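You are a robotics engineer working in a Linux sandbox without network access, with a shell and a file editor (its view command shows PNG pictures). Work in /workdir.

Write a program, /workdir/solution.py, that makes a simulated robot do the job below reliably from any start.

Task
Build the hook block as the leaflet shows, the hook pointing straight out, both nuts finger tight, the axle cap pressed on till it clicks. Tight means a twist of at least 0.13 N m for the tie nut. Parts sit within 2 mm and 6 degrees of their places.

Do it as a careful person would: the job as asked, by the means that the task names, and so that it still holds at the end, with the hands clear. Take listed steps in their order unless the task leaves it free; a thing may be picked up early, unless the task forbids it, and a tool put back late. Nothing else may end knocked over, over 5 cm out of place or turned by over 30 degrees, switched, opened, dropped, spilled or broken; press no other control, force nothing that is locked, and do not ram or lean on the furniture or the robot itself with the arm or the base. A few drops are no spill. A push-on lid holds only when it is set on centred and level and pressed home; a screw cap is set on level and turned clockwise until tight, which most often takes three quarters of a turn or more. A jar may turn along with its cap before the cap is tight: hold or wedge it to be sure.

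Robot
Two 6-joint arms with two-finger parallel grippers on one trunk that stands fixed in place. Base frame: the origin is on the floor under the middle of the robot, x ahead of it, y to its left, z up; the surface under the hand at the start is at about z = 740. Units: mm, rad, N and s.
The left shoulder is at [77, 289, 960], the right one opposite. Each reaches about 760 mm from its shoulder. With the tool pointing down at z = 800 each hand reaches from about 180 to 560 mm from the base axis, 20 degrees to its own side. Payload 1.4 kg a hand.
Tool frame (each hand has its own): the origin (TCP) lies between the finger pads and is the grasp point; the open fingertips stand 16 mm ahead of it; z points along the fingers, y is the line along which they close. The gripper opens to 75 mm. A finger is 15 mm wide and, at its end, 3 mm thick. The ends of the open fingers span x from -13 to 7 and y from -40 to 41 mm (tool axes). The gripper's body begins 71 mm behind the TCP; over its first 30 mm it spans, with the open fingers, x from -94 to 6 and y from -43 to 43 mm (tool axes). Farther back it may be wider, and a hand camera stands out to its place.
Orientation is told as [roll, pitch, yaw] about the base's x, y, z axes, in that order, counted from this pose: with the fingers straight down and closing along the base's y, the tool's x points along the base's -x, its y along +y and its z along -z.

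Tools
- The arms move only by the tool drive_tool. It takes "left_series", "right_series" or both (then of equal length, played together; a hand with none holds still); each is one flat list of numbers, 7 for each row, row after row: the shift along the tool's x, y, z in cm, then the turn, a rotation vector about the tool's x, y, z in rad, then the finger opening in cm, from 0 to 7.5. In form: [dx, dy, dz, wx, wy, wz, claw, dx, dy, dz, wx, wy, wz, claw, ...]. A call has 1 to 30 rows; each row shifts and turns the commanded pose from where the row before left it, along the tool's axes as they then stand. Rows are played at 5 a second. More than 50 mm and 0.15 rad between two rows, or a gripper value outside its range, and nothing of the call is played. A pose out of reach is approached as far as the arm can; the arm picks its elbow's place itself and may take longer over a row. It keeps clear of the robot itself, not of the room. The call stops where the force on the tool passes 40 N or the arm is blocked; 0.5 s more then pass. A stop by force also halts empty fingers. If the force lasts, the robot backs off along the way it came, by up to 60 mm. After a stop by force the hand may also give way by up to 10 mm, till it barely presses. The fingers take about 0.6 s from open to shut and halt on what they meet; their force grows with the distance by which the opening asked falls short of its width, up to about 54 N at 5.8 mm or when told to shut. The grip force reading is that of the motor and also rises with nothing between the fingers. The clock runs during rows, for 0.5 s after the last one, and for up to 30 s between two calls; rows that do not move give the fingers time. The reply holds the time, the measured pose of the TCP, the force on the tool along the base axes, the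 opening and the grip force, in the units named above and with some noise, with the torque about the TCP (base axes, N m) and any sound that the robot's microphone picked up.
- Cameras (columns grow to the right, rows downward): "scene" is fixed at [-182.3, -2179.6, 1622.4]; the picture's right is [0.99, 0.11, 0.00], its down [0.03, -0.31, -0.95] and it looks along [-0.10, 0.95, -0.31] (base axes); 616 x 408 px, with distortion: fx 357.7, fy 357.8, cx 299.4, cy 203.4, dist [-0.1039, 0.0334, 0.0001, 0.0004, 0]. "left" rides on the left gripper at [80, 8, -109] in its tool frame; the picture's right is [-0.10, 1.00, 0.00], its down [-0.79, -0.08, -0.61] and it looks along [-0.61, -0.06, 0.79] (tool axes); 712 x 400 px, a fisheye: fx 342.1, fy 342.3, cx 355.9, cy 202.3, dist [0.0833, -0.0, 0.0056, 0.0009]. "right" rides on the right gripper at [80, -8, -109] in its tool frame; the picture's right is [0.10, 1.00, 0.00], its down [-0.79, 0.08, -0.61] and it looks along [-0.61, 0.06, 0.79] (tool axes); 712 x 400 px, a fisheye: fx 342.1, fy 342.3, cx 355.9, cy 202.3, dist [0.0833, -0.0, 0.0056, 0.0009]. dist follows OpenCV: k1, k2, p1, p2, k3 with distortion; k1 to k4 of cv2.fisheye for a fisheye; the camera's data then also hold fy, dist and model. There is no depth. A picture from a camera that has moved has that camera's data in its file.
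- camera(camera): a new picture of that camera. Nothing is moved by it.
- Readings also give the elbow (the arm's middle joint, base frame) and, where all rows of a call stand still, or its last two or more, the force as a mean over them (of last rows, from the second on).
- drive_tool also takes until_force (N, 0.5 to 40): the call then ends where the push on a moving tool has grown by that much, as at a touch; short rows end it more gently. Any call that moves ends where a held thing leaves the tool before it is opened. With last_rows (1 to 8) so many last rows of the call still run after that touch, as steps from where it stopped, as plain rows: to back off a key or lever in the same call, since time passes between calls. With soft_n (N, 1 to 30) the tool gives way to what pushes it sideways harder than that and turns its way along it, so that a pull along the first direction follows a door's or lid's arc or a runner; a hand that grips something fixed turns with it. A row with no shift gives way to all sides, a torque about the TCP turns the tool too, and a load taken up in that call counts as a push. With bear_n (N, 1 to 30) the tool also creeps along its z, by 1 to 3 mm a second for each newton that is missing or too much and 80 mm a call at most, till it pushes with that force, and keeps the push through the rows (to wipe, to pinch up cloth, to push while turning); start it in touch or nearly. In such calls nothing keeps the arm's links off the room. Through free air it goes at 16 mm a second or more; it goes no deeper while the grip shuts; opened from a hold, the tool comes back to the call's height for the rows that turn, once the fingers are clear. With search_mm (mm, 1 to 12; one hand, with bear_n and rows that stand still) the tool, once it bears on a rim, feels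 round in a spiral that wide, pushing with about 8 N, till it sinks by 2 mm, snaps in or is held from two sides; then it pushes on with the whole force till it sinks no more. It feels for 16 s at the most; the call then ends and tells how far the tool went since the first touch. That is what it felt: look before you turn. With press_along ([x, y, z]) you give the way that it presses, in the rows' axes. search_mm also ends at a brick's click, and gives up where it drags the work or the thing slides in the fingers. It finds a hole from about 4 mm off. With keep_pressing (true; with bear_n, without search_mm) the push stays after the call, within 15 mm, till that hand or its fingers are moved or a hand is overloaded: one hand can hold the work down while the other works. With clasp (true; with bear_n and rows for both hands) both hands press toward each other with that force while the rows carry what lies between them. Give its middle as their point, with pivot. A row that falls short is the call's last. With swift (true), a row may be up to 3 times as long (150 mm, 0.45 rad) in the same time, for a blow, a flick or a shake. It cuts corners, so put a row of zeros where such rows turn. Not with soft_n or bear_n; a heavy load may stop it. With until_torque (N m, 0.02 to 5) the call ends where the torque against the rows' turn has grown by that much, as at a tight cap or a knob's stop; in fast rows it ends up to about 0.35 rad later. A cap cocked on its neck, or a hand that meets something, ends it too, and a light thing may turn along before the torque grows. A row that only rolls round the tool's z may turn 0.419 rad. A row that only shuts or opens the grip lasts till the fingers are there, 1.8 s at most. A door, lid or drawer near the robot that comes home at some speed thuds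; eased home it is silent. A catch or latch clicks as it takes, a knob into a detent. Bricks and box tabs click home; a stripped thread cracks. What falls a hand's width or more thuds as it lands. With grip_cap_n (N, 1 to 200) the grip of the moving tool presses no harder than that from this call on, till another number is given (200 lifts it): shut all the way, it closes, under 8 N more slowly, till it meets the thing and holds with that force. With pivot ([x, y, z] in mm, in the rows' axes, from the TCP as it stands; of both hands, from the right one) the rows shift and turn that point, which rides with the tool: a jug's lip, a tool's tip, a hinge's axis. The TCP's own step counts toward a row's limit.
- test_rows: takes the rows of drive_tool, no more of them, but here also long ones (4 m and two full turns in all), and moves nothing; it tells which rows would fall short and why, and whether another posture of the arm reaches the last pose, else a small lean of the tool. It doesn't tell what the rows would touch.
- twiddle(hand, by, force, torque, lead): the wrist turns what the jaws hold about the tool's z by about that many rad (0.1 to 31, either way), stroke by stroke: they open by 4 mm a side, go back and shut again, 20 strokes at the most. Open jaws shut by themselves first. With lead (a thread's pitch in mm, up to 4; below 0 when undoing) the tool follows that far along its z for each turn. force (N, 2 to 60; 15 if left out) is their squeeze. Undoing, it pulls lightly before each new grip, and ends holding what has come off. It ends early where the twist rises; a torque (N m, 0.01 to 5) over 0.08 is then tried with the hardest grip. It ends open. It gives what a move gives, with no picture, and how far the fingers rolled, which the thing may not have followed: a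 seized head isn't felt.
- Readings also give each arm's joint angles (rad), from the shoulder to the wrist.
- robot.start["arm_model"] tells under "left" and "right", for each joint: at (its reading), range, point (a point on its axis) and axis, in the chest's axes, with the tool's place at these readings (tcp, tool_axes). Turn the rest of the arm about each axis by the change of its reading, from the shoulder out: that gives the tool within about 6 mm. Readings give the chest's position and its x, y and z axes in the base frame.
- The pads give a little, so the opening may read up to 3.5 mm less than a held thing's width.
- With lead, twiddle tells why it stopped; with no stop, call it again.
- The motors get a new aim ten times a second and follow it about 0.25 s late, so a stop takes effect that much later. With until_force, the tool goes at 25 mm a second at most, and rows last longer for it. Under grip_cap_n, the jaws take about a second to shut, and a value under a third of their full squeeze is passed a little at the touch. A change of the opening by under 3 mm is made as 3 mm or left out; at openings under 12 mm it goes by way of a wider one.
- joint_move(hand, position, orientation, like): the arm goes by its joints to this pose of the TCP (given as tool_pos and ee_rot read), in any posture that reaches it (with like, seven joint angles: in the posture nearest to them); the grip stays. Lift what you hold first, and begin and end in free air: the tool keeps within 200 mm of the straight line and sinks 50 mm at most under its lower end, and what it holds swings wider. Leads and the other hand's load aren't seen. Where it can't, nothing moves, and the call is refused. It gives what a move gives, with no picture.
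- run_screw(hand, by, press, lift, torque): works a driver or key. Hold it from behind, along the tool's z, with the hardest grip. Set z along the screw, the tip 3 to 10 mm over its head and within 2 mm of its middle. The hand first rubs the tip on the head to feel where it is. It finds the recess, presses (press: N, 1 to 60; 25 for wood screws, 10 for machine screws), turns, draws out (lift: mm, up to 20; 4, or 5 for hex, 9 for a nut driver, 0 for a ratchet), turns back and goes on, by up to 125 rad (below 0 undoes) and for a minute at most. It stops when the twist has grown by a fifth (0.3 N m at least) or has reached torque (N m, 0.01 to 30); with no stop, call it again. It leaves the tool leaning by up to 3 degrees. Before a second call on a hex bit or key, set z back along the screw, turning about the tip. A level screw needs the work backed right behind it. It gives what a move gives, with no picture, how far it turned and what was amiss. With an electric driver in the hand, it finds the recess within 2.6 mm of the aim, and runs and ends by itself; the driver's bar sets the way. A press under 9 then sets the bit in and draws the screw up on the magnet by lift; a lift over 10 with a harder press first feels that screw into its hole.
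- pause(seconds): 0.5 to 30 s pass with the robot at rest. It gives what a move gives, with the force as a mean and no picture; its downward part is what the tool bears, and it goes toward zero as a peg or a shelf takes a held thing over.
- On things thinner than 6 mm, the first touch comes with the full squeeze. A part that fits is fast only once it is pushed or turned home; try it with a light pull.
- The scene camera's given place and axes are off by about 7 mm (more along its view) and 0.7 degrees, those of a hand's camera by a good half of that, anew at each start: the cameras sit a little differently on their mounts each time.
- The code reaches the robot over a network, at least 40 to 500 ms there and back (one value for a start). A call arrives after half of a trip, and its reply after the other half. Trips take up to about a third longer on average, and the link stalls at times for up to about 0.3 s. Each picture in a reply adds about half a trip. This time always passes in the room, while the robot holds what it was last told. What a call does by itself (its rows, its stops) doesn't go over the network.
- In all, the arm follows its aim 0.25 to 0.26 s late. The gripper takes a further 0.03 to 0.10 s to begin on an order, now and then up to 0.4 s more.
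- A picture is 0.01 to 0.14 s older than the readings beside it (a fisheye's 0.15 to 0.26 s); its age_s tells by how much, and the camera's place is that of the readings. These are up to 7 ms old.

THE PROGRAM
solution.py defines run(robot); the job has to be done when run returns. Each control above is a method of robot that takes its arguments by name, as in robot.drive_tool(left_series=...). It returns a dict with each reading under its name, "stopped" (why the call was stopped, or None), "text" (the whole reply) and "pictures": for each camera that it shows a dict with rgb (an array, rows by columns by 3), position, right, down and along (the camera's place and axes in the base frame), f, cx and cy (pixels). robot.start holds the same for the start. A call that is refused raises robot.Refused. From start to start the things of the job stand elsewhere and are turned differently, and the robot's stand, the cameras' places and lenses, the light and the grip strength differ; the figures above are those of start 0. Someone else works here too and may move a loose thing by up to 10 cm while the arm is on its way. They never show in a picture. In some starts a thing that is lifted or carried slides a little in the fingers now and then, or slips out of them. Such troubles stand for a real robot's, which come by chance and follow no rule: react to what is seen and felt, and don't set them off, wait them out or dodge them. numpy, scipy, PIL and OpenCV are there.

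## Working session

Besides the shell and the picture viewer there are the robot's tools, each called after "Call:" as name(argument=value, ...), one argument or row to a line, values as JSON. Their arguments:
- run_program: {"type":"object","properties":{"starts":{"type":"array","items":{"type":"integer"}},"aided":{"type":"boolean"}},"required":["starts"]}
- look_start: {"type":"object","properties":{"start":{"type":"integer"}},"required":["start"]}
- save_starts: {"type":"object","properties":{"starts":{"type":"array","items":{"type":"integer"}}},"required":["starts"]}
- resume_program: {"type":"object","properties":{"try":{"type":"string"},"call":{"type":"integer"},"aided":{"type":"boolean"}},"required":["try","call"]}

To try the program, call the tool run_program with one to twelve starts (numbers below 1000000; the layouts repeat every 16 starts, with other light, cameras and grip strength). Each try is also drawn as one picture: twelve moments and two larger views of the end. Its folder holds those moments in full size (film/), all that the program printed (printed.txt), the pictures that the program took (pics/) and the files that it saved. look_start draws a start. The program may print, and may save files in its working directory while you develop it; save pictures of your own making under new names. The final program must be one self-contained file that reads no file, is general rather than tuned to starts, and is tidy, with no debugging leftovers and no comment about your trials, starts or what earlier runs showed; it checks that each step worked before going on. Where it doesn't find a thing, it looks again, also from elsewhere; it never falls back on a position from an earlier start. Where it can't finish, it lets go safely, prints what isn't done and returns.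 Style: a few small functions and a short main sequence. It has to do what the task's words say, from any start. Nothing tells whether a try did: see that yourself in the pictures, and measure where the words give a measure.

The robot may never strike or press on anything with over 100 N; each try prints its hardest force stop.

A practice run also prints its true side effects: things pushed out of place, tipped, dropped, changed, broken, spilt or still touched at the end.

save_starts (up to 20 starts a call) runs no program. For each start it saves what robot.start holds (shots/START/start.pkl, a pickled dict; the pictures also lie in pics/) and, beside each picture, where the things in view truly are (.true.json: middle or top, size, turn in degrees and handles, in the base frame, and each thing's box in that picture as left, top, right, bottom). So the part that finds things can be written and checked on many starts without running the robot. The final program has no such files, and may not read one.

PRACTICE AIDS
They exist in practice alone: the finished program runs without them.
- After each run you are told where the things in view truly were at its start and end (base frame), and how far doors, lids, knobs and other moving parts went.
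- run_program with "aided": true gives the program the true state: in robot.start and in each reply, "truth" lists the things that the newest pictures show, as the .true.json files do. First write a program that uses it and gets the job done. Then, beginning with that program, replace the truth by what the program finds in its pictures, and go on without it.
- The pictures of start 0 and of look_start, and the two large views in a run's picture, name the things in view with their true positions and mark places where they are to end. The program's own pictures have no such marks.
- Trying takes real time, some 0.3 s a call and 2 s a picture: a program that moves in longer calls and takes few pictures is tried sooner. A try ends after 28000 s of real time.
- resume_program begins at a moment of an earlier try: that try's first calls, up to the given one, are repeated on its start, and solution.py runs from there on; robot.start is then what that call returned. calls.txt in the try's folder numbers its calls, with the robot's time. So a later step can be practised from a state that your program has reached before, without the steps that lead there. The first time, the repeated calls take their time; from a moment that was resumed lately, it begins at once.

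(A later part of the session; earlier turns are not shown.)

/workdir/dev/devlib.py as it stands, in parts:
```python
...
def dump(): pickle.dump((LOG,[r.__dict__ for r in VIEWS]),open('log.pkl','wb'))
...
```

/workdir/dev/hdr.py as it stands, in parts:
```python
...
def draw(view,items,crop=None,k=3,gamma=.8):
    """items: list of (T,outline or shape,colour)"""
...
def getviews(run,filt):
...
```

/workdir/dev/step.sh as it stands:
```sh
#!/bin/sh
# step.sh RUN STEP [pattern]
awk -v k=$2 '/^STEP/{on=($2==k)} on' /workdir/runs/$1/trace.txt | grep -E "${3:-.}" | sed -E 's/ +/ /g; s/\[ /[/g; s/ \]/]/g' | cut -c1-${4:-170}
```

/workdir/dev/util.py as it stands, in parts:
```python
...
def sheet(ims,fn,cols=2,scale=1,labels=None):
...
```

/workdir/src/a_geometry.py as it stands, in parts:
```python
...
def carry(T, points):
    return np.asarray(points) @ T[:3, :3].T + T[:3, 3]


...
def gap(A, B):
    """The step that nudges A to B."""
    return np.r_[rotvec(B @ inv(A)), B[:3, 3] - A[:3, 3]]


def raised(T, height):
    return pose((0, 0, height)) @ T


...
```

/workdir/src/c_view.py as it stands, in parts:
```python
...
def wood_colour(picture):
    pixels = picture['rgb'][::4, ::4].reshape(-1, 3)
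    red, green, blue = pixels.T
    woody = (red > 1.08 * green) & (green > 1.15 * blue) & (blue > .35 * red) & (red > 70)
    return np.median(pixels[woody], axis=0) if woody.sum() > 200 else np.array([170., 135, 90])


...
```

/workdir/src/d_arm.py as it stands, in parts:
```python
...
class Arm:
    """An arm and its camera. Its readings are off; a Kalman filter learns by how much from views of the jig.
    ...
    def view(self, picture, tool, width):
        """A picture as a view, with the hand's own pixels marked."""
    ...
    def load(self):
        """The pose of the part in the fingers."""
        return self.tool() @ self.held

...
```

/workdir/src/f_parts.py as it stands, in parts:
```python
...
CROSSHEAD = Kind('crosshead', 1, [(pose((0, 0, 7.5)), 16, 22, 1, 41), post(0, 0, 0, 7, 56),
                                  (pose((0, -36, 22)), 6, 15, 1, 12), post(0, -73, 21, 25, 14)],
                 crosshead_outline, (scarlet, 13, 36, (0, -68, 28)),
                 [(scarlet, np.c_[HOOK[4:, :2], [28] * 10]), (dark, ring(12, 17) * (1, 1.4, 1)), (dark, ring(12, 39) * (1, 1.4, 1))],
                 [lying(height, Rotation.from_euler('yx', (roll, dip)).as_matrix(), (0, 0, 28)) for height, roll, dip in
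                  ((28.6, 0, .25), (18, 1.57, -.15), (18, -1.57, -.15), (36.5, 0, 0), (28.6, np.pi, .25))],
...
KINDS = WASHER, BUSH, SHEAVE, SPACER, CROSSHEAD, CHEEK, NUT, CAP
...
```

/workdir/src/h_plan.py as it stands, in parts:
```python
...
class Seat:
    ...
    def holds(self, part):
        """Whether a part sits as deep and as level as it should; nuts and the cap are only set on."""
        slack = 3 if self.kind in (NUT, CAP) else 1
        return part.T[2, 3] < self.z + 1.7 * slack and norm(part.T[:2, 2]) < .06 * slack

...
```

View /workdir/runs/033_start2/film.png

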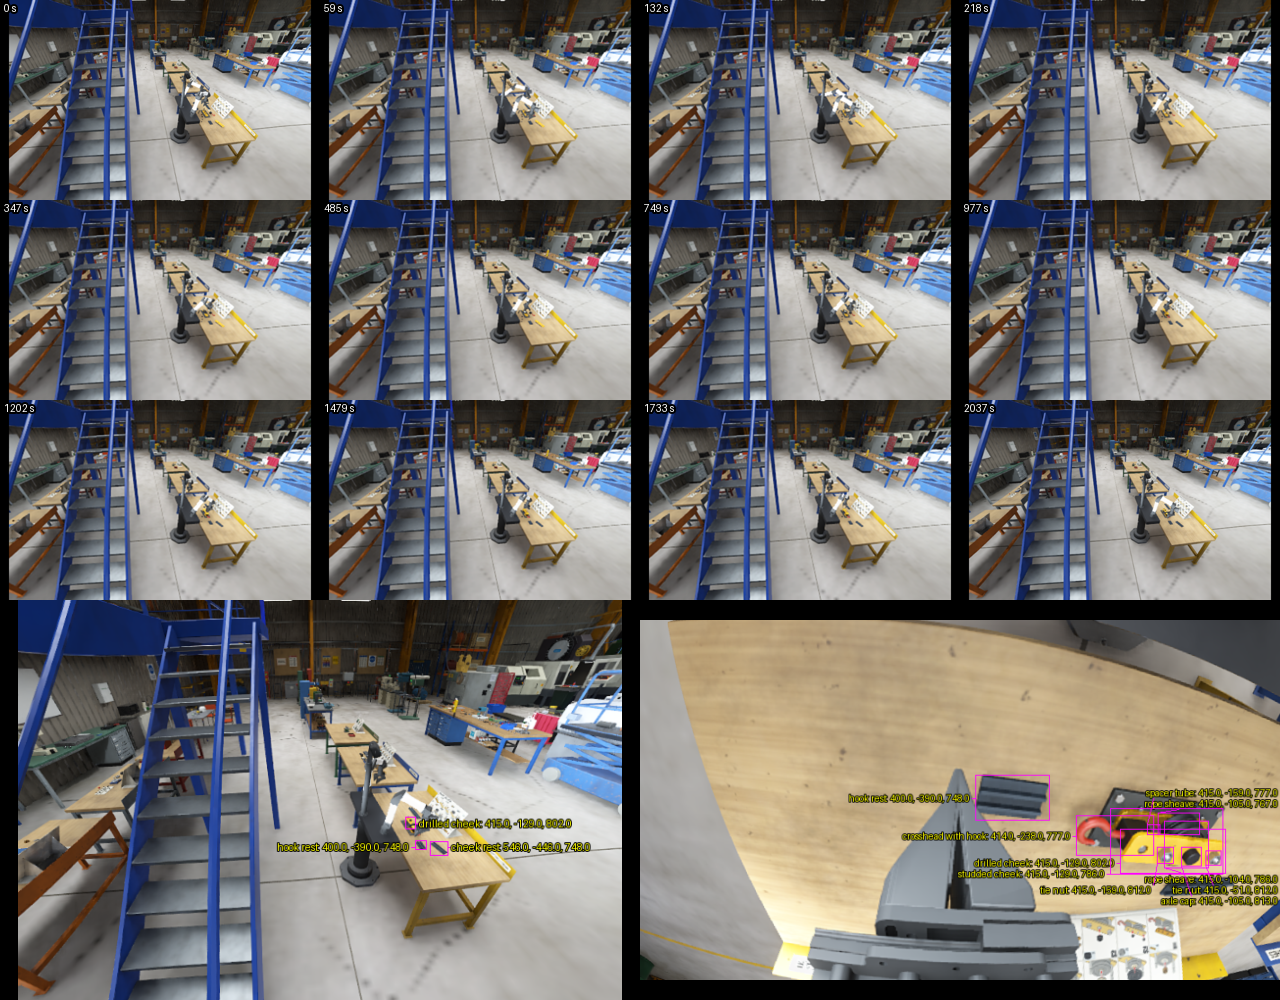

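```bash
cd /workdir && cat dev/show.py; grep -h "SLID" runs/033_start*/trace.txt | wc -l; for s in 2 3 4 7 8 11; do echo == $s; awk '/^STEP/{k=$2" "$3} /SLID/{print k,$0}' runs/033_start$s/trace.txt | sed -E 's/ +/ /g; s/\[ /[/g; s/ \]/]/g; s/jig [0-9.]+ \[[^]]*\]//; s/watch //; s/SLID true-est//' | cut -c1-150; done
```

```text
# show.py 'run,run' 'tag filter expr' [slice] [crop] [k]
exec(open('/workdir/dev/hdr.py').read())
W=[]
for r in sys.argv[1].split(','):
    LOG,V=getlog(r); W+=[(r,v) for v in V if eval(sys.argv[2],dict(t=v.tag,n=v.n,v=v))]
if len(sys.argv)>3: W=eval('W['+sys.argv[3]+']')
c=int(sys.argv[4]) if len(sys.argv)>4 else 66; ims=[]
for r,v in W:
    it=getattr(v,'item',None)
    ims.append(draw(v,[(it[1],KINDS[it[0]].outline,(255,0,255)),(np.eye(4),jig_outline,(0,255,255))],crop=c,k=396/2/c) if it else draw(v,[],crop=(156,0,556,400),k=.99))
sheet(ims,'tmp/a.png',4,labels=[f'{r[-2:]} {v.n} {v.tag}' for r,v in W])
65
== 2
1 bush #86 at [-81.8 -26.3 27.5] lean [6.1 0.5] held [2. -0. 21.4]  [-1.1 -0.7 1.5] tilt 0/6
4 bush #220  at [-0.3 25.9 95.3] lean [-1.3 -2.8] held [2.9 0.1 20.5]  [0.5 -1.5 0.7] tilt 1/3
5 sheave #254  at [1. 22.8 75.9] lean [0. 0.4] held [4. 25.9 27.]  [0. 0.1 0.1] tilt 0/0
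9 crosshead #374  at [5.6 -58.1 47.7] lean [-1.9 -15.8] held [-27.1 -0. 34.1]  [0.7 0.3 -0.5] tilt 15/16
12 nut #621  at [2.3 71. 102.] lean [-17. 27.6] held [-2. 0.2 23.3]  [-1.6 3.1 7.] tilt 0/34
12 nut #624  at [4.3 80.9 113.2] lean [-16.7 -29.3] held [-8. 0.1 16.9]  [-0.6 0.1 1.] tilt 34/36
12 nut #627  at [0.9 73.7 102.3] lean [-9.9 16.2] held [-4.7 0.2 21.]  [-0.9 2.6 4.] tilt 2/19
12 nut #638 at [-1.7 80.1 80.8] lean [10. -16.5] held [-8.5 0.1 17.6]  [0.6 -1.4 1.6] tilt 18/20
12 nut #662 at [-118.7 60.8 29.] lean [1.9 3.6] held [1.3 0.2 17.8]  [-0.5 -2.2 -0.] tilt 0/4
13 axle #843  at [-100.7 -82.8 33.2] lean [-13.9 23.2] held [-0.8 -0.2 12.5]  [2.3 -2.9 -3.9] tilt 0/28
13 axle #864 at [-158.4 -141.2 37.9] lean [-19.1 17.3] held [-6.5 -0.3 10.9]  [3.5 -1.8 -7.7] tilt 0/27
13 axle #886 at [-160.4 -99.9 38.6] lean [-22.7 11.7] held [-5.6 -0.3 10.2]  [3. -1.5 -7.4] tilt 0/27
13 axle #908 at [-155.6 -99.4 37.6] lean [-22.3 11.9] held [-5.8 -0.4 10.8]  [3.1 -0.9 -7.4] tilt 0/26
13 axle #930 at [-161.4 -96.8 29.3] lean [8.3 -3.8] held [-7. -0. 18.6]  [0.5 -0.8 -0.7] tilt 0/9
== 3
1 bush #86 at [-101.3 -62.9 29.3] lean [-3. -0.3] held [4.6 -0.1 15.7]  [-0.2 -0. -1.3] tilt 0/3
1 bush #88  at [3.2 23.6 93.6] lean [0.6 2.6] held [3.5 0.1 18.8]  [-1.3 -3. 2.4] tilt 3/3
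1 bush #172  at [2.1 25.7 77.8] lean [-0.7 -0.1] held [3.9 0.1 20.5]  [-1. -2.7 2.2] tilt 0/1
2 sheave #195  at [-76.1 187.2 20.] lean [1.5 1.3] held [7.1 -25. 25.9]  [-2.1 -3.4 -6.] tilt 6/2
2 sheave #197  at [-4. 22.3 93.8] lean [0.9 -0.2] held [7.1 -25. 25.9]  [-1.1 -2.3 -3.8] tilt 6/1
2 sheave #202  at [0.8 25.1 78.2] lean [-0.3 0.1] held [7.1 -25. 25.9]  [-0.7 -3.1 -4.2] tilt 5/0
2 sheave #207  at [-0. 24.4 78.] lean [-0.1 0.1] held [7.1 -25. 25.9]  [-1. -2.4 -4.] tilt 5/0
2 sheave #210 at [0.2 23.5 66.8] lean [-0.2 0.] held [7.1 -25. 25.9]  [-1.1 -1.5 -4.8] tilt 5/0
3 washer #240  at [-83.6 307.4 26.8] lean [0.4 -0.7] held [6.3 -0. 15.7]  [-1.4 -0.3 -0.3] tilt 1/1
== 4
5 sheave #249  at [0.3 24.1 79.1] lean [-0.1 -0.1] held [11.8 25.5 26.1]  [0.7 -0.1 -0.1] tilt 0/0
6 washer #268  at [-129.9 356.3 27.3] lean [0.5 -0.9] held [7.2 0.2 15.8]  [0.9 -1.2 1.2] tilt 1/1
11 nut #467  at [-155. -147.1 30.6] lean [13.2 -0.9] held [-2.9 -0.1 16.6]  [-0.3 0.2 -1.5] tilt 0/13
11 nut #469  at [1.7 -29.4 105.5] lean [14.5 25.9] held [-5. 0.1 15.7]  [-2.2 -4.4 -1.6] tilt 13/31
11 nut #472  at [0.3 -29.4 103.3] lean [9.1 10.9] held [-5. -0. 17.7]  [-3.3 -4.8 -2.1] tilt 44/14
11 nut #475  at [0.4 -29.9 103.7] lean [0.1 -0.1] held [-5. -0. 17.7]  [-2.5 -4.1 -3.7] tilt 58/0
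11 nut #480  at [4.1 -29.2 91.3] lean [-1.6 -0.5] held [-5. -0. 17.7]  [-2.9 -5.8 -3.3] tilt 50/2
11 nut #485  at [-3.3 -33.3 80.5] lean [1.4 0.8] held [-5. -0. 17.7]  [-2.8 -5.8 -3.5] tilt 50/2
11 nut #490  at [-1.7 -29.7 85.1] lean [0.4 -0.1] held [-5. -0. 17.7]  [-3.3 -5.3 -5.1] tilt 51/0
11 nut #495  at [-0.5 -30. 86.3] lean [0.1 0.] held [-5. -0. 17.7]  [-3.5 -5. -5.3] tilt 51/0
11 nut #498 at [-0. -29. 81.1] lean [-0.1 -0.8] held [-5. -0. 17.7]  [-3. -5.9 -4.1] tilt 52/1
11 nut #500 at [-1.2 -36. 74.7] lean [-4.1 -4.1] held [-5. -0. 17.7]  [-2.4 -5.6 -1.7] tilt 65/6
11 nut #545  at [-109.6 18. 28.5] lean [0.9 -2.1] held [-2.8 0.1 18.2]  [0.5 -0.8 0.5] tilt 0/2
== 7
11 nut #422 at [0.9 -27.1 81.3] lean [9. 24.1] held [4.1 0.2 14.1]  [3.2 0.5 2.4] tilt 6/27
== 8
0 washer #49 at [-25.2 250.5 23.7] lean [0.2 1.3] held [4.5 0.1 17.6]  [2.2 4.5 0.8] tilt 0/1
4 bush #186  at [1. 24.3 76.3] lean [-0.1 -0.7] held [6.7 0. 17.9]  [0.1 0.8 0.7] tilt 2/1
5 sheave #207  at [-130.4 376.2 29.3] lean [-0.1 -0.3] held [4.5 25. 25.8]  [-0.6 -5.1 -6.3] tilt 8/0
5 sheave #210  at [-5.1 29.4 89.9] lean [1.4 -1.1] held [4.5 25. 25.8]  [-2.1 4.8 -4.9] tilt 10/2
5 sheave #215  at [0.4 23.2 77.5] lean [-0. 0.1] held [4.5 25. 25.8]  [-1.4 4.7 -4.5] tilt 8/0
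5 sheave #220  at [0.5 23.5 77.3] lean [-0.2 0.] held [4.5 25. 25.8]  [-1.5 4.5 -5.3] tilt 8/0
5 sheave #223 at [0.5 23.4 66.2] lean [-0.2 0.1] held [4.5 25. 25.8]  [-1.5 4.6 -5.2] tilt 8/0
6 washer #271 at [-0.6 25.8 70.2] lean [6.7 -10.9] held [6.9 -0.1 13.]  [0.4 -1.6 0.3] tilt 13/13
6 washer #273 at [-2.5 24.3 68.8] lean [9.1 -15.3] held [7. -0.1 12.6]  [2.3 0.1 0.7] tilt 19/18
6 washer #281  at [1.3 25.6 78.1] lean [3.6 -12.9] held [6.8 -0. 11.4]  [0.6 -2.3 -1.6] tilt 2/14
6 washer #284  at [-1.9 23.3 96.7] lean [0.1 -0.2] held [6.8 -0. 11.4]  [-0.1 -3.3 -0.2] tilt 11/0
6 washer #289  at [1. 24.7 76.9] lean [-0.2 0.1] held [6.8 -0. 11.4]  [0. -3.7 -0.4] tilt 12/0
6 washer #291  at [0.2 24.5 77.1] lean [0.2 0.] held [6.8 -0. 11.4]  [-0.2 -3.5 -0.6] tilt 11/0
6 washer #294 at [1.2 21.1 73.7] lean [-0.5 1.3] held [6.8 -0. 11.4]  [0.8 -2.2 0.8] tilt 0/1
6 washer #296 at [1.1 22.7 66.5] lean [-3.2 6.7] held [6.8 -0. 11.4]  [-1. -5.9 3.] tilt 40/7
== 11
5 sheave #202  at [-134.1 320.2 24.7] lean [1. -7.] held [-1.8 -25.1 28.8]  [2. -0.2 -1.6] tilt 7/7
9 crosshead #358  at [-1. -55.7 44.2] lean [0.2 -25.9] held [-23.8 0.1 38.2]  [0.3 1. -1.2] tilt 26/27
12 nut #617  at [-176.5 -292.4 22.2] lean [18.1 -28.3] held [0. 0.1 24.2]  [2.6 -3.6 7.] tilt 0/36
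12 nut #632 at [2.8 81.6 80.3] lean [-15.5 -28.4] held [-5.3 -0.1 23.5]  [-2.2 -2.6 7.7] tilt 37/34
12 nut #634 at [1.2 81.4 77.2] lean [-18.5 -32.7] held [-7.9 -0. 18.7]  [-1.3 -3. 2.3] tilt 35/41
12 nut #637  at [-0.2 77.1 104.7] lean [-0.3 0.2] held [-7.9 -0. 18.7]  [-0.8 0.9 3.3] tilt 5/0
12 nut #642  at [-0.4 77.8 86.7] lean [0.3 -0.1] held [-7.9 -0. 18.7]  [-0.6 1.2 4.3] tilt 6/0
13 axle #800  at [2.2 25.3 100.7] lean [7.3 -25.8] held [-2.6 -0.2 13.3]  [-1. 2.6 -3.5] tilt 1/28
13 axle #825 at [-119.1 -62.3 34.3] lean [-6.1 -26.4] held [-2.1 -0.2 13.4]  [-0.2 3.2 -4.1] tilt 0/28
13 axle #847 at [-159.2 -143. 36.8] lean [-9. -10.6] held [-5.7 -0.2 12.8]  [2.3 2.2 -7.1] tilt 0/14
13 axle #869  at [-0.3 23.9 99.4] lean [7. -24.9] held [-0.9 -0.2 13.5]  [-1.5 2.9 -3.2] tilt 1/27
13 axle #893 at [-159.4 56.8 36.8] lean [-17.5 -18.8] held [-6.9 -0.3 11.3]  [1.3 2.4 -7.6] tilt 0/27
13 axle #913 at [-161.7 -98.6 37.8] lean [-17.3 -18.6] held [-6.3 -0.3 12.1]  [1.7 1.7 -7.6] tilt 0/26
```

```bash
cd /workdir && cat > dev/show.py <<'E'
# show.py 'run,run' 'filter on t,n' [slice] [crop]
exec(open('/workdir/dev/hdr.py').read())
W=[]
for r in sys.argv[1].split(','):
    W+=[(r,v) for v in getviews(r,lambda d:eval(sys.argv[2],dict(t=d['tag'],n=d['n'],d=d,s=int(r.split('start')[1]))))]
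if len(sys.argv)>3: W=eval('W['+sys.argv[3]+']')
c=int(sys.argv[4]) if len(sys.argv)>4 else 66; ims=[]
for r,v in W:
    it=getattr(v,'item',None)
    ims.append(draw(v,[(it[1],KINDS[it[0]].outline,(255,0,255))][:1 if len(sys.argv)<6 else 1],crop=c,k=396/2/c) if it and c else draw(v,[],crop=(156,0,556,400),k=.99))
sheet(ims,'tmp/a.png',4,labels=[f'{r[-2:]} {v.n} {v.tag}' for r,v in W])
E
python3 dev/show.py 033_start2,033_start11,033_start4 "s==2 and n in(621,624,638,843,864) or s==11 and n in(617,632,800,847) or s==4 and n in (467,469,475)" : 50
```

```text
(no output)
```

View /workdir/tmp/a.png

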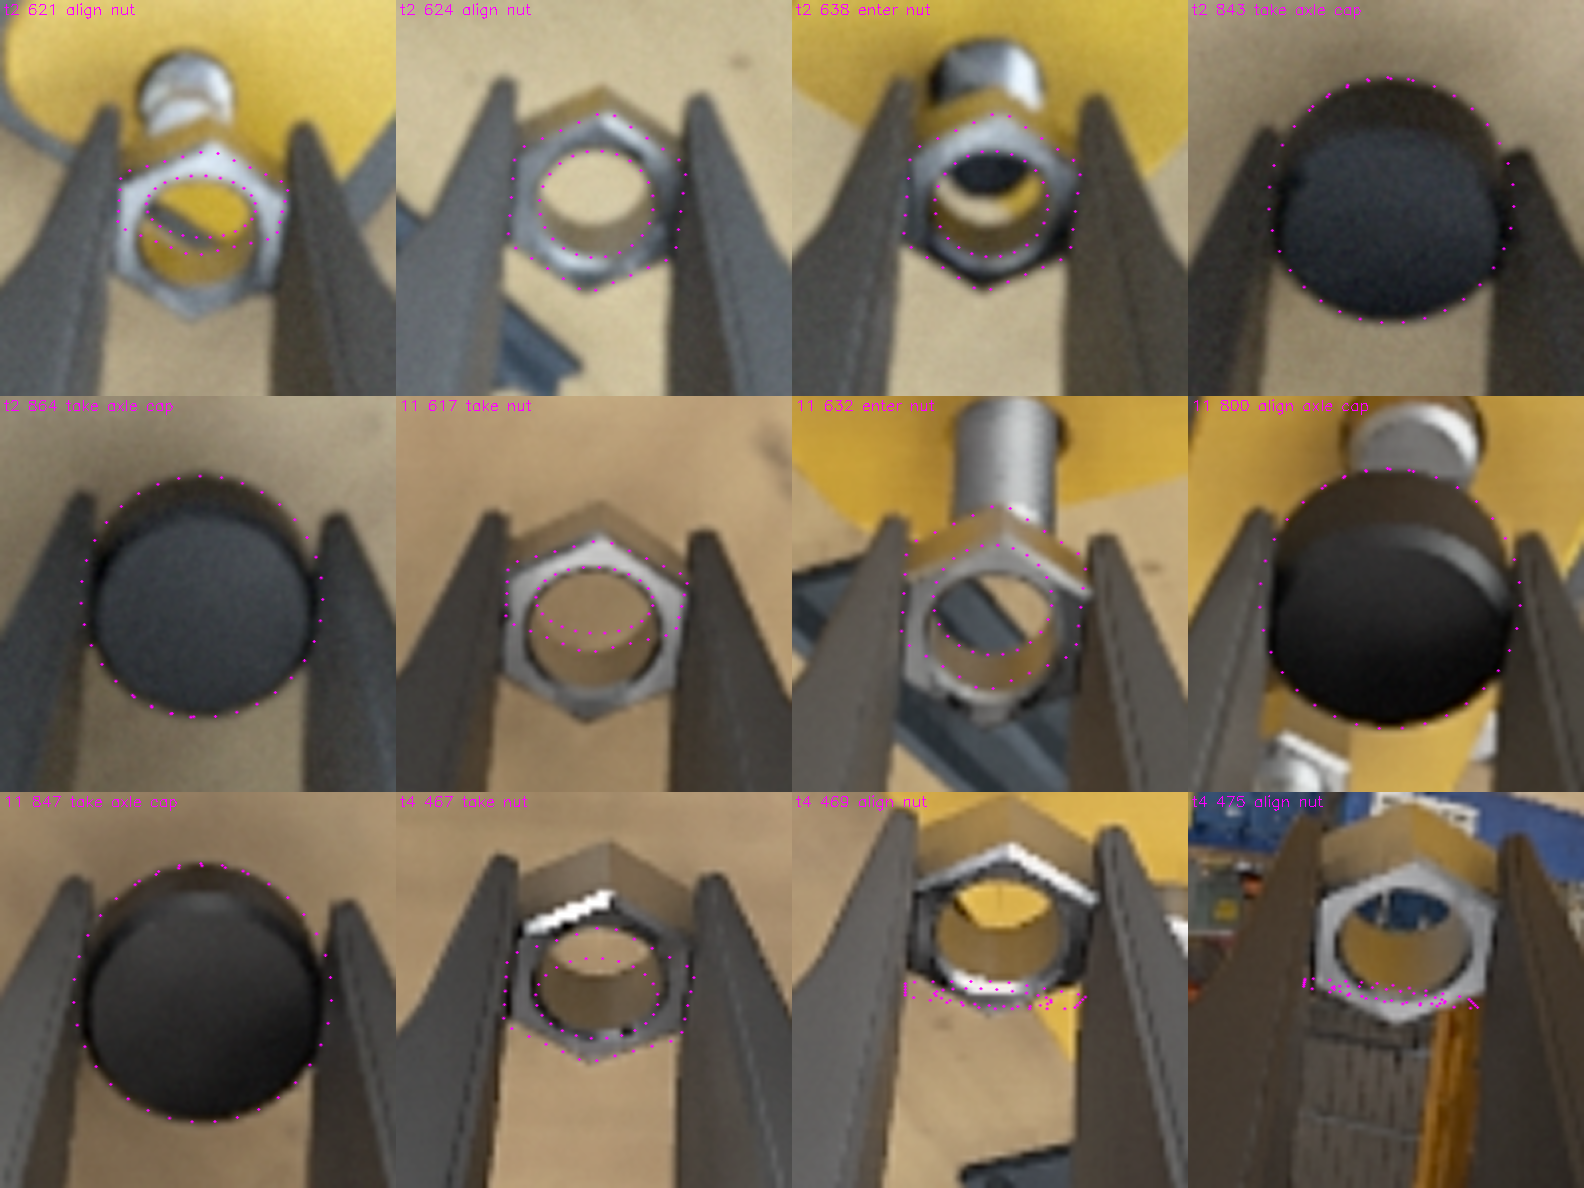

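```bash
cd /workdir && ls runs; cat dev/t_watch.py | head -40; python3 - <<'E'
import pickle
LOG,VS=pickle.load(open('/workdir/runs/033_start2/log.pkl','rb'))
print([t for t in VS[30]['truth']][:2]); print(VS[30].keys())
E
```

```text
002_start0
003_start0
004_start0
005_start0
005_start13
005_start6
006_start0
007_start0
008_start0
009_start0
010_start0
011_start0
012_start1
012_start2
012_start3
012_start4
012_start5
012_start6
012_start7
012_start8
013_start10
013_start11
013_start12
013_start13
013_start14
013_start15
013_start16
013_start9
014_start12
014_start13
015_start0
015_start10
015_start12
015_start6
016_start0
017_start0
018_start0
018_start12
018_start6
019_start6
020_start6
021_start6
022_start6
023_start6
024_start6
025_start0
025_start1
025_start10
025_start13
025_start15
025_start5
025_start7
025_start9
026_start0
027_start0
028_start0
029_start0
030_start1
030_start10
030_start11
030_start13
030_start5
030_start7
031_start1
032_start2
033_start11
033_start2
033_start3
033_start4
033_start7
033_start8
exec(open('/workdir/dev/hdr.py').read())
from multiprocessing import Pool
def one(run):
    LOG,V=getlog(run); out=[]; ims=[]; J=None; A=None
    for v in V:
        for t in v.truth or []:
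            if t['name']=='studded cheek': J=np.array([*t['centre'][:2],740.])
        if v.tag.startswith('locate'): A=None
        if v.item is None or v.tag.split()[0] not in('insert','align','set_down'): continue
        k=KINDS[v.item[0]]; tool=v.T@inv(v.mount)
        if not eval(sys.argv[2]): continue
        if A is None:
            class A: mount=v.mount; holds=lambda:True; kind=k
            A.held=A.taken=inv(tool)@v.item[1]
        t=time.process_time(); T=watch(A,v)
        c=carry(T,(-1.8,-40,28) if k is CROSSHEAD else (0,0,k.bodies[0][4]/2))
        tr=[t for t in v.truth if norm(t['centre']-J-c)<9 and k.name.split()[-1] in t['name']]
        if tr:
            e=tr[0]['centre']-J-c; out.append((run,v.n,k.name,e,e@unit(c-v.T[:3,3]),min(tr[0]['tilt'],180-tr[0]['tilt']),np.degrees(np.arccos(T[2,2])),time.process_time()-t))
            if abs(out[-1][5]-out[-1][6])>3 or out[-1][5]>6: ims.append((f'{run} {v.n}',draw(v,[(T,k.outline,(255,0,255))],crop=80,k=2.4)))
    return out,ims
cv2.setNumThreads(1)
R=Pool(2).map(one,sys.argv[1].split(',')); O=[o for r in R for o in r[0]]; I=[i for r in R for i in r[1]][:12]
for run in sorted({o[0] for o in O}):
    print(run,' '.join('%s%d:%.1f,%d/%d'%(o[2][0],o[1],o[4],o[5],round(o[6])) for o in O if o[0]==run))
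for k in {o[2] for o in O}:
    S=[o for o in O if o[2]==k]; print(k,len(S),'depth %.2f +- %.2f'%(np.mean([o[4] for o in S]),np.std([o[4] for o in S])),'lateral rms %.2f'%np.sqrt(np.mean([o[3][:2]@o[3][:2] for o in S])),'tilt err %.1f'%np.std([o[5]-o[6] for o in S]),'cpu %.2f'%np.mean([o[7] for o in S]))
if I: sheet([i for _,i in I],'tmp/a.png',4,labels=[l for l,_ in I])
[{'name': 'sheave washer', 'centre': [397.0, 289.0, 741.0], 'size': [38.0, 38.0, 3.0], 'yaw': -97.0, 'tilt': 0, 'foot_top_z': [740.0, 743.0]}, {'name': 'sheave bush', 'centre': [247.0, 158.0, 748.0], 'size': [24.0, 24.0, 16.0], 'yaw': 153.0, 'tilt': 0, 'foot_top_z': [740.0, 756.0]}]
dict_keys(['picture', 'side', 'tool', 'width', 'n', 'truth', 'mount', 'T0', 'T', 'item', 'tag'])
```

```bash
cd /workdir && cat > dev/carries.py <<'E'
# builds tmp/carries_RUN.pkl : list of carries, each a dict(kind, taken, views=[rec dicts])
exec(open('/workdir/dev/hdr.py').read())
import os
def centre_of(k): return np.array((-1.8,-40,28) if k is CROSSHEAD else (0,0,k.bodies[0][4]/2))
def is_kind(t,k):
    key=k.name.split()[-1]; return (t['name'].split()[-1]==key or t['name'].split()[0]==key=='crosshead') and t['name']!='studded cheek'
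def make(run):
    LOG,VS=pickle.load(open(f'/workdir/runs/{run}/log.pkl','rb')); J=None; out=[]; cur=None; loc=None
    hue={s:np.median([wood_colour(dict(rgb=cv2.imdecode(d['picture']['rgb'],1))) for d in [d for d in VS if d['side']==s][:9]],axis=0) for s in('left','right')}
    for d in VS:
        for t in d['truth'] or []:
            if t['name']=='studded cheek' and J is None: J=np.array([*t['centre'][:2],740.])
        tag=d['tag'].split()[0]
        if tag=='locate': loc=d; cur=None; continue
        if d['item'] is None or tag not in('take','insert','align','set_down','enter') : continue
        k=KINDS[d['item'][0]]; tool=d['T']@inv(d['mount'])
        if cur is None:
            if tag!='take' or loc is None or loc['item'] is None: continue
            c=(loc['item'][1]@k.holds[:,None]@k.grips).reshape(-1,4,4); low=raised(tool,-30)
            e=[norm(gap(x,low)*(60,60,60,1,1,.5)) for x in c]; g=np.argmin(e)%len(k.grips)
            cur=dict(run=run,kind=d['item'][0],taken=inv(k.grips[g]),span=k.widths[g],views=[],hue=hue[d['side']]); out.append(cur)
        c=carry(d['item'][1],centre_of(k)); L=[t for t in d['truth'] if is_kind(t,k) and norm(t['centre']-J-c)<30]
        t=min(L,key=lambda t:norm(t['centre']-J-c)) if L else None
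        cur['views'].append(dict(d,truth=t and dict(t,at=t['centre']-J),tag=tag))
    pickle.dump(out,open(f'/workdir/tmp/carries_{run}.pkl','wb')); return out
def carries(runs):
    for run in runs:
        fn=f'/workdir/tmp/carries_{run}.pkl'
        yield from (pickle.load(open(fn,'rb')) if os.path.exists(fn) else make(run))
def view_of(c,d):
    p=dict(d['picture']); p['rgb']=cv2.imdecode(p['rgb'],1)
    class A: mount=d['mount']; hue=c['hue']
    return Arm.view(A,p,d['T']@inv(d['mount']),d['width'])
RUNS=sorted(os.path.basename(r) for p in('030','033') for r in glob.glob(f'/workdir/runs/{p}_start*'))
if __name__=='__main__':
    C=sorted(carries(RUNS),key=lambda c:c['kind'])
    for c in C:
        k=KINDS[c['kind']]; o=[]; last=None
        for d in c['views']:
            if not d['truth']: continue
            tool=d['T']@inv(d['mount']); T=tool@c['taken']
            e=carry(inv(tool),d['truth']['at'])-carry(c['taken'],centre_of(k)); tt=d['truth']['tilt']; tt=min(tt,180-tt); te=np.degrees(np.arccos(abs(T[2,2]).clip(0,1)))
            cur=np.r_[e[0],e[2],(tt-te)/1.5]
            if last is None and abs(cur).max()>2.5 or last is not None and abs(cur-last).max()>2.5: o.append('%s%d(%.0f,%.0f,%d/%.0f,w%.0f)'%(d['tag'][0],d['n'],e[0],e[2],tt,te,d['width']))
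            last=cur
        if o: print(k.name[:6],c['run'][1:3]+c['run'][9:],'tilt %.1f'%np.arccos(-c['taken'][2,2].clip(-1,1)),len(c['views']),*o[:5])
    print({k.name:sum(KINDS[c['kind']] is k for c in C) for k in KINDS})
E
python3 dev/carries.py
```

```text
washer 301 tilt 0.0 4 t51(2,3,1/1,w37)
washer 301 tilt 0.0 6 t165(0,4,0/3,w36)
washer 3011 tilt 0.0 8 t139(0,4,0/1,w37)
washer 3013 tilt 0.4 9 t52(4,-1,1/3,w36)
washer 3013 tilt 0.4 6 t254(2,4,0/0,w35)
washer 3013 tilt 0.6 7 t368(0,6,0/1,w35) i370(5,1,0/1,w35)
washer 305 tilt 0.4 5 t52(0,3,1/1,w36)
washer 305 tilt 0.4 6 t172(4,3,1/2,w36) a184(3,2,0/2,w36)
washer 307 tilt 0.4 12 i79(3,-0,1/4,w36)
washer 307 tilt 0.0 13 t254(2,4,0/0,w37)
washer 307 tilt 0.4 9 t419(1,4,1/1,w35)
washer 3311 tilt 0.0 5 t52(3,2,27/27,w36)
washer 3311 tilt 0.4 4 t148(3,3,1/0,w37)
washer 3311 tilt 0.0 4 t247(1,4,0/0,w36)
washer 332 tilt 0.4 6 a50(2,-1,1/0,w36)
washer 332 tilt 0.4 7 t161(4,2,1/1,w36)
washer 332 tilt 0.6 5 t287(4,3,1/2,w36)
washer 333 tilt 0.8 6 a52(-1,1,1/3,w36) a57(-1,1,3/1,w36)
washer 333 tilt 0.6 5 t240(4,-1,1/2,w36)
washer 334 tilt 0.2 4 t51(2,5,0/0,w36)
washer 334 tilt 0.4 8 t171(4,2,1/1,w36)
washer 334 tilt 0.4 6 t268(4,-2,1/1,w36)
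washer 337 tilt 0.2 5 t131(1,5,0/0,w36)
washer 337 tilt 0.4 6 t225(2,4,1/0,w35)
washer 338 tilt 0.4 7 t49(6,3,0/1,w36)
washer 338 tilt 0.4 4 t150(5,-0,0/1,w36)
washer 338 tilt 0.6 12 t261(4,3,1/0,w37) e271(3,1,13/0,w37) e273(4,0,19/2,w37) a276(4,2,1/19,w37) a284(3,2,11/32,w37)
bush 301 tilt 0.4 4 t78(2,-4,0/0,w23)
bush 337 tilt 0.4 4 t160(0,-3,0/0,w22)
sheave 301 tilt 0.0 5 t105(-1,3,3/0,w30) i107(1,2,2/3,w30)
sheave 3011 tilt 0.0 4 t113(-1,4,1/1,w30)
sheave 3011 tilt 0.2 6 t212(-1,4,6/2,w31) i214(2,3,3/8,w31)
sheave 3013 tilt 0.0 6 a193(1,2,2/8,w30)
sheave 3013 tilt 0.0 5 t333(1,3,4/1,w30) i336(1,1,1/5,w30)
sheave 305 tilt 0.0 4 t143(0,2,8/1,w31) i146(1,2,2/8,w31)
sheave 305 tilt 0.0 6 t247(1,2,6/1,w31) i249(0,2,1/5,w31)
sheave 307 tilt 0.0 4 i202(0,-0,1/4,w32)
sheave 307 tilt 0.0 6 i385(0,2,1/2,w31)
sheave 3311 tilt 0.0 5 t116(-0,3,4/1,w31) a118(0,2,1/4,w31)
sheave 3311 tilt 0.2 7 t202(-0,5,7/1,w31) a205(2,3,3/9,w31)
sheave 332 tilt 0.0 4 t112(0,4,1/1,w30)
sheave 332 tilt 0.4 7 a254(1,1,0/4,w31)
sheave 333 tilt 0.5 5 t195(8,3,6/2,w29)
sheave 334 tilt 0.5 4 t242(7,1,4/2,w29) a244(6,1,1/3,w29)
sheave 337 tilt 0.0 4 a105(-0,0,1/4,w32)
sheave 337 tilt 0.0 6 t186(-0,3,4/1,w31) a188(0,2,1/4,w31)
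sheave 338 tilt 0.4 5 a119(1,-1,1/1,w31)
sheave 338 tilt 0.4 5 t207(8,4,8/0,w29)
crossh 3011 tilt 0.2 10 i347(-16,18,35/1,w32) a352(-16,19,0/35,w32) a357(-15,18,2/33,w32) a372(-13,12,2/33,w32) s386(-21,24,24/14,w32)
crossh 3011 tilt 0.0 5 i407(-1,4,5/1,w32) a412(-1,4,0/4,w32)
crossh 3013 tilt 0.2 19 i511(-0,6,4/0,w32) a516(-0,7,1/5,w32) s565(3,4,13/9,w32)
crossh 3013 tilt 0.0 5 t585(-3,-0,13/13,w32)
crossh 3311 tilt 0.0 2 a358(-8,19,26/1,w32)
crossh 332 tilt 0.2 3 a374(-5,8,15/2,w32)
crossh 334 tilt 0.8 2 s397(-3,1,17/17,w44)
drille 3011 tilt 0.0 8 t432(-3,3,0/0,w54)
drille 3013 tilt 0.2 14 t618(-1,7,2/8,w54) i620(-3,3,5/5,w54)
drille 332 tilt 0.0 4 t420(-2,3,1/0,w54)
drille 334 tilt 0.0 4 t440(-1,3,1/1,w54)
drille 337 tilt 0.2 5 t360(1,3,1/1,w54)
nut 3013 tilt 0.4 7 t688(-4,1,0/1,w19) i713(-3,2,0/8,w19)
nut 332 tilt 0.2 9 s644(-2,-1,20/1,w19)
nut 332 tilt 0.2 5 e677(-0,-0,0/5,w18)
nut 334 tilt 0.0 10 t467(-3,0,0/0,w19) a480(-3,-1,50/60,w19) e500(-5,-2,65/64,w19)
nut 334 tilt 0.0 11 a558(0,-0,0/2,w19)
axle c 3311 tilt 0.2 2 t847(-3,2,0/0,w25)
axle c 332 tilt 0.2 2 t864(-3,1,0/0,w25)
axle c 332 tilt 0.2 5 t930(-3,1,0/0,w25)
{'washer': 31, 'bush': 22, 'sheave': 21, 'spacer': 15, 'crosshead': 13, 'drilled cheek': 7, 'nut': 11, 'axle cap': 11}
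```

```bash
cd /workdir && sh dev/step.sh 033_start3 1 . 190 | head -22; sh dev/step.sh 033_start8 6 . 190 | head -40; python3 dev/show.py 033_start3,033_start8 "s==3 and 84<n<104 and t[:3]!='loc' or s==8 and n in (268,271,273,281,291,294,296)" : 66
```

```text
STEP 1 bush ['323900', '323900']
 plan right 6.2 at [-101. -64. -0.] tilts 0.40 0.40 goal [0. 24. 32.] seats
 locate #78 [-101.2 -63.2 -1.6] true-est [-0.8 -0.8 1.6] tilt 0/0
 locate #80 [-100.3 -63.4 -1.8] true-est [-1.7 -0.6 1.8] tilt 0/0
 jaws0 #84 tip [-96.8 -63.1 2.3] load [-103. -63.1 17.1] F [-0.2, -0.3, 2.1] w 23.1 
 shift[0 0 30] #85 tip [-96.9 -62.8 30.8] load [-100.5 -62.8 26.8] F [2.5, 1.8, -1.8] w 22.9 
 watch #86 at [-101.3 -62.9 29.3] lean [-3. -0.3] held [4.6 -0.1 15.7] SLID true-est [-0.2 -0. -1.3] tilt 0/3
 watch #88 jig 0.78 [0.7 -1.1 0.] at [3.2 23.6 93.6] lean [0.6 2.6] held [3.5 0.1 18.8] SLID true-est [-1.3 -3. 2.4] tilt 3/3
 watch #93 jig 0.79 [-0.4 1.9 -0.1] at [0. 26.5 79.6] lean [-0.1 -0.1] held [3.6 0.1 18.8] [0. -0. 0.] true-est [-1. -2.4 2.4] tilt 0/0
 watch #98 jig 0.80 [0. 0.1 -0.2] at [-0.4 23.3 76.5] lean [-0.2 -0.1] held [3.5 0.2 18.8] [-0.1 0. 0.1] true-est [-1.6 -3.2 2.5] tilt 1/0
 watch #103 jig 0.82 [0.2 -0.2 0.1] at [0. 23.5 77.4] lean [-0. 0.] held [3.4 0.2 18.9] [-0.1 0. 0.1] true-est [-1. -3.5 2.6] tilt 1/0
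 stir0.7 #104 tip [0.3 24.4 75.3] load [-0.9 22.7 71.4] F [1.9, 1.0, 1.7] w 22.9 
 shift[0 0 -4] #105 tip [0.6 23.7 74.5] load [-0.6 22. 70.6] F [3.1, 0.8, 7.4] w 22.9 
 watch #106 at [-0.6 21.9 70.6] lean [-0.1 -0.] held [3.4 0.2 18.8] [-0.1 0. 0.] true-est [-1.3 -2.9 3.4] tilt 1/0
 press7 #107 tip [2.2 21.4 72.5] load [1. 19.8 68.6] F [-5.2, -2.3, 8.7] w 22.9 
 watch #108 at [1.3 20. 68.8] lean [-1.3 -3.7] held [3.1 0.1 18.7] [-0.4 -0.1 -0.1] true-est [-2.1 -1.5 5.2] tilt 4/4
 shift[0. 0. -36.8] #109 tip [-0. 23. 70.5] load [-1. 21.7 66.8] F [-5.6, -2.7, 1.4] w 22.5 ): the force on the tool changed by as much as was asked; the 
 jaws38.0 #110 tip [-0. 23.1 70.7] load [-1. 21.7 67.] F [0.0, 0.1, -0.7] w 38.4 
 shift[0. 0. 33.8] #111 tip [0.9 22.2 102.3] load [-0.1 20.8 98.5] F [4.1, 2.1, -0.4] w 38.4 
 inspect NONE
 notice 6 [('bush', -115.0, 55.0, -0.0, 0.5)]
 notice 6 [('bush', -113.0, 56.0, -0.0, 0.46)]
STEP 6 washer ['328440', '328440']
 plan left 7.0 at [142. 259. -0.] tilts 0.59 0.60 goal [0. 24. 67.] seats
 locate #250 [140.1 261.2 -0.8] true-est [0.9 -1.1 0.3] tilt 0/1
 locate #252 [141.3 261.9 -1.1] true-est [-0.3 -1.8 0.6] tilt 0/1
 press4 #258 tip [144. 262.1 1.] load [145.7 287.2 -9.4] F [-5.6, 1.7, 6.6] w 51.6 
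 jaws0 #259 tip [147.1 260.5 1.5] load [149.1 285.6 -9.] F [0.5, -0.8, 3.7] w 36.7 
 shift[0 0 30] #260 tip [145.3 260.8 26.5] load [139.5 260.9 24.3] F [-0.3, -0.4, -2.3] w 36.7 
 watch #261 jig 0.81 [-0.7 -0.6 -0.1] at [139.7 260.8 24.4] lean [0.6 -0.5] held [5.8 -0. 14.6] [-0.2 -0. -0.] true-est [1.3 -0.8 -0.9] tilt 1/1
 watch #263 jig 0.76 [-0.1 -0.2 0.3] at [0.9 24.3 96.3] lean [-0.2 0.1] held [5.9 -0. 14.6] [-0.2 -0. 0.] true-est [0.1 -0.3 0.2] tilt 0/0
 watch #268 jig 0.74 [0.5 0.6 0.3] at [0.4 23.5 79.3] lean [-0.3 0.] held [5.9 -0. 14.6] [-0.1 -0. 0.] true-est [0.6 -0.5 0.2] tilt 0/0
 stir0.7 #269 tip [3.4 19.4 74.2] load [0.5 24.3 71.9] F [1.2, -0.4, 4.9] w 36.7 
 shift[0 0 -4] #270 tip [3.2 19.5 71.7] load [0.3 24.4 69.5] F [-2.7, 1.2, 6.1] w 36.7 
 watch #271 at [-0.6 25.8 70.2] lean [6.7 -10.9] held [6.9 -0.1 13.] SLID true-est [0.4 -1.6 0.3] tilt 13/13
 press7 #272 tip [1.5 17.7 70.2] load [-2.3 24. 68.5] F [-6.3, 6.0, 9.0] w 36.7 
 watch #273 at [-2.5 24.3 68.8] lean [9.1 -15.3] held [7. -0.1 12.6] SLID true-est [2.3 0.1 0.7] tilt 19/18
 shift[0. 0. 35.9] #274 tip [-1.7 19.3 95.7] load [-5.7 26. 94.5] F [0.9, 0.2, -1.3] w 36.7 
 watch #276 jig 0.63 [-0.3 -0.5 -0.] at [-0.6 24.2 95.8] lean [-0.1 1.3] held [7.6 -0.1 12.6] [0.5 -0. 0.1] true-est [0.6 -2.2 -0.3] tilt 1/1
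 watch #281 jig 0.51 [0.7 0.8 -0.1] at [1.3 25.6 78.1] lean [3.6 -12.9] held [6.8 -0. 11.4] SLID true-est [0.6 -2.3 -1.6] tilt 2/14
 shift[0 0 30] #282 tip [3.9 17.6 109.] load [1.9 25.2 106.4] F [0.6, -0.6, -2.2] w 36.7 
 watch #284 jig 0.54 [-0.7 -0.5 0.1] at [-1.9 23.3 96.7] lean [0.1 -0.2] held [6.8 -0. 11.4] SLID true-est [-0.1 -3.3 -0.2] tilt 11/0
 watch #289 jig 0.52 [0.1 0.6 0.] at [1. 24.7 76.9] lean [-0.2 0.1] held [6.8 -0. 11.4] SLID true-est [0. -3.7 -0.4] tilt 12/0
 watch #291 jig 0.61 [0.1 0.4 -0.1] at [0.2 24.5 77.1] lean [0.2 0.] held [6.8 -0. 11.4] SLID true-est [-0.2 -3.5 -0.6] tilt 11/0
 stir0.7 #292 tip [0.7 15. 80.4] load [0.8 21.9 75.9] F [-2.6, 3.0, 4.1] w 36.7 
 shift[0 0 -4] #293 tip [1. 14.3 78.2] load [1.2 21.1 73.7] F [-0.2, 0.6, 4.7] w 36.7 
 watch #294 at [1.2 21.1 73.7] lean [-0.5 1.3] held [6.8 -0. 11.4] SLID true-est [0.8 -2.2 0.8] tilt 0/1
 press7 #295 tip [0.3 16.4 71.7] load [1.1 22.7 66.5] F [2.4, -3.7, 9.1] w 36.5 
 watch #296 at [1.1 22.7 66.5] lean [-3.2 6.7] held [6.8 -0. 11.4] SLID true-est [-1. -5.9 3.] tilt 40/7
 shift[0 0 0] #297 tip [0.3 16.4 71.6] load [1.1 22.7 66.4] F [1.2, -4.1, 8.5] w 36.5 
 jaws52.0 #298 tip [-1.5 23.9 57.9] load [-1.1 30.6 53.1] F [-0.4, 0.3, 4.2] w 51.6 
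 shift[0. 0. 55.6] #299 tip [-1.1 27.6 100.9] load [-1. 34.5 96.4] F [2.6, -1.3, -0.9] w 51.6 
 inspect NONE
 notice 6 []
 notice 6 []
 notice 6 []
 notice 6 []
 notice 6 []
 notice 6 []
TROUBLE no washer was found
^
 File "solution.py", line 1416, in build
```

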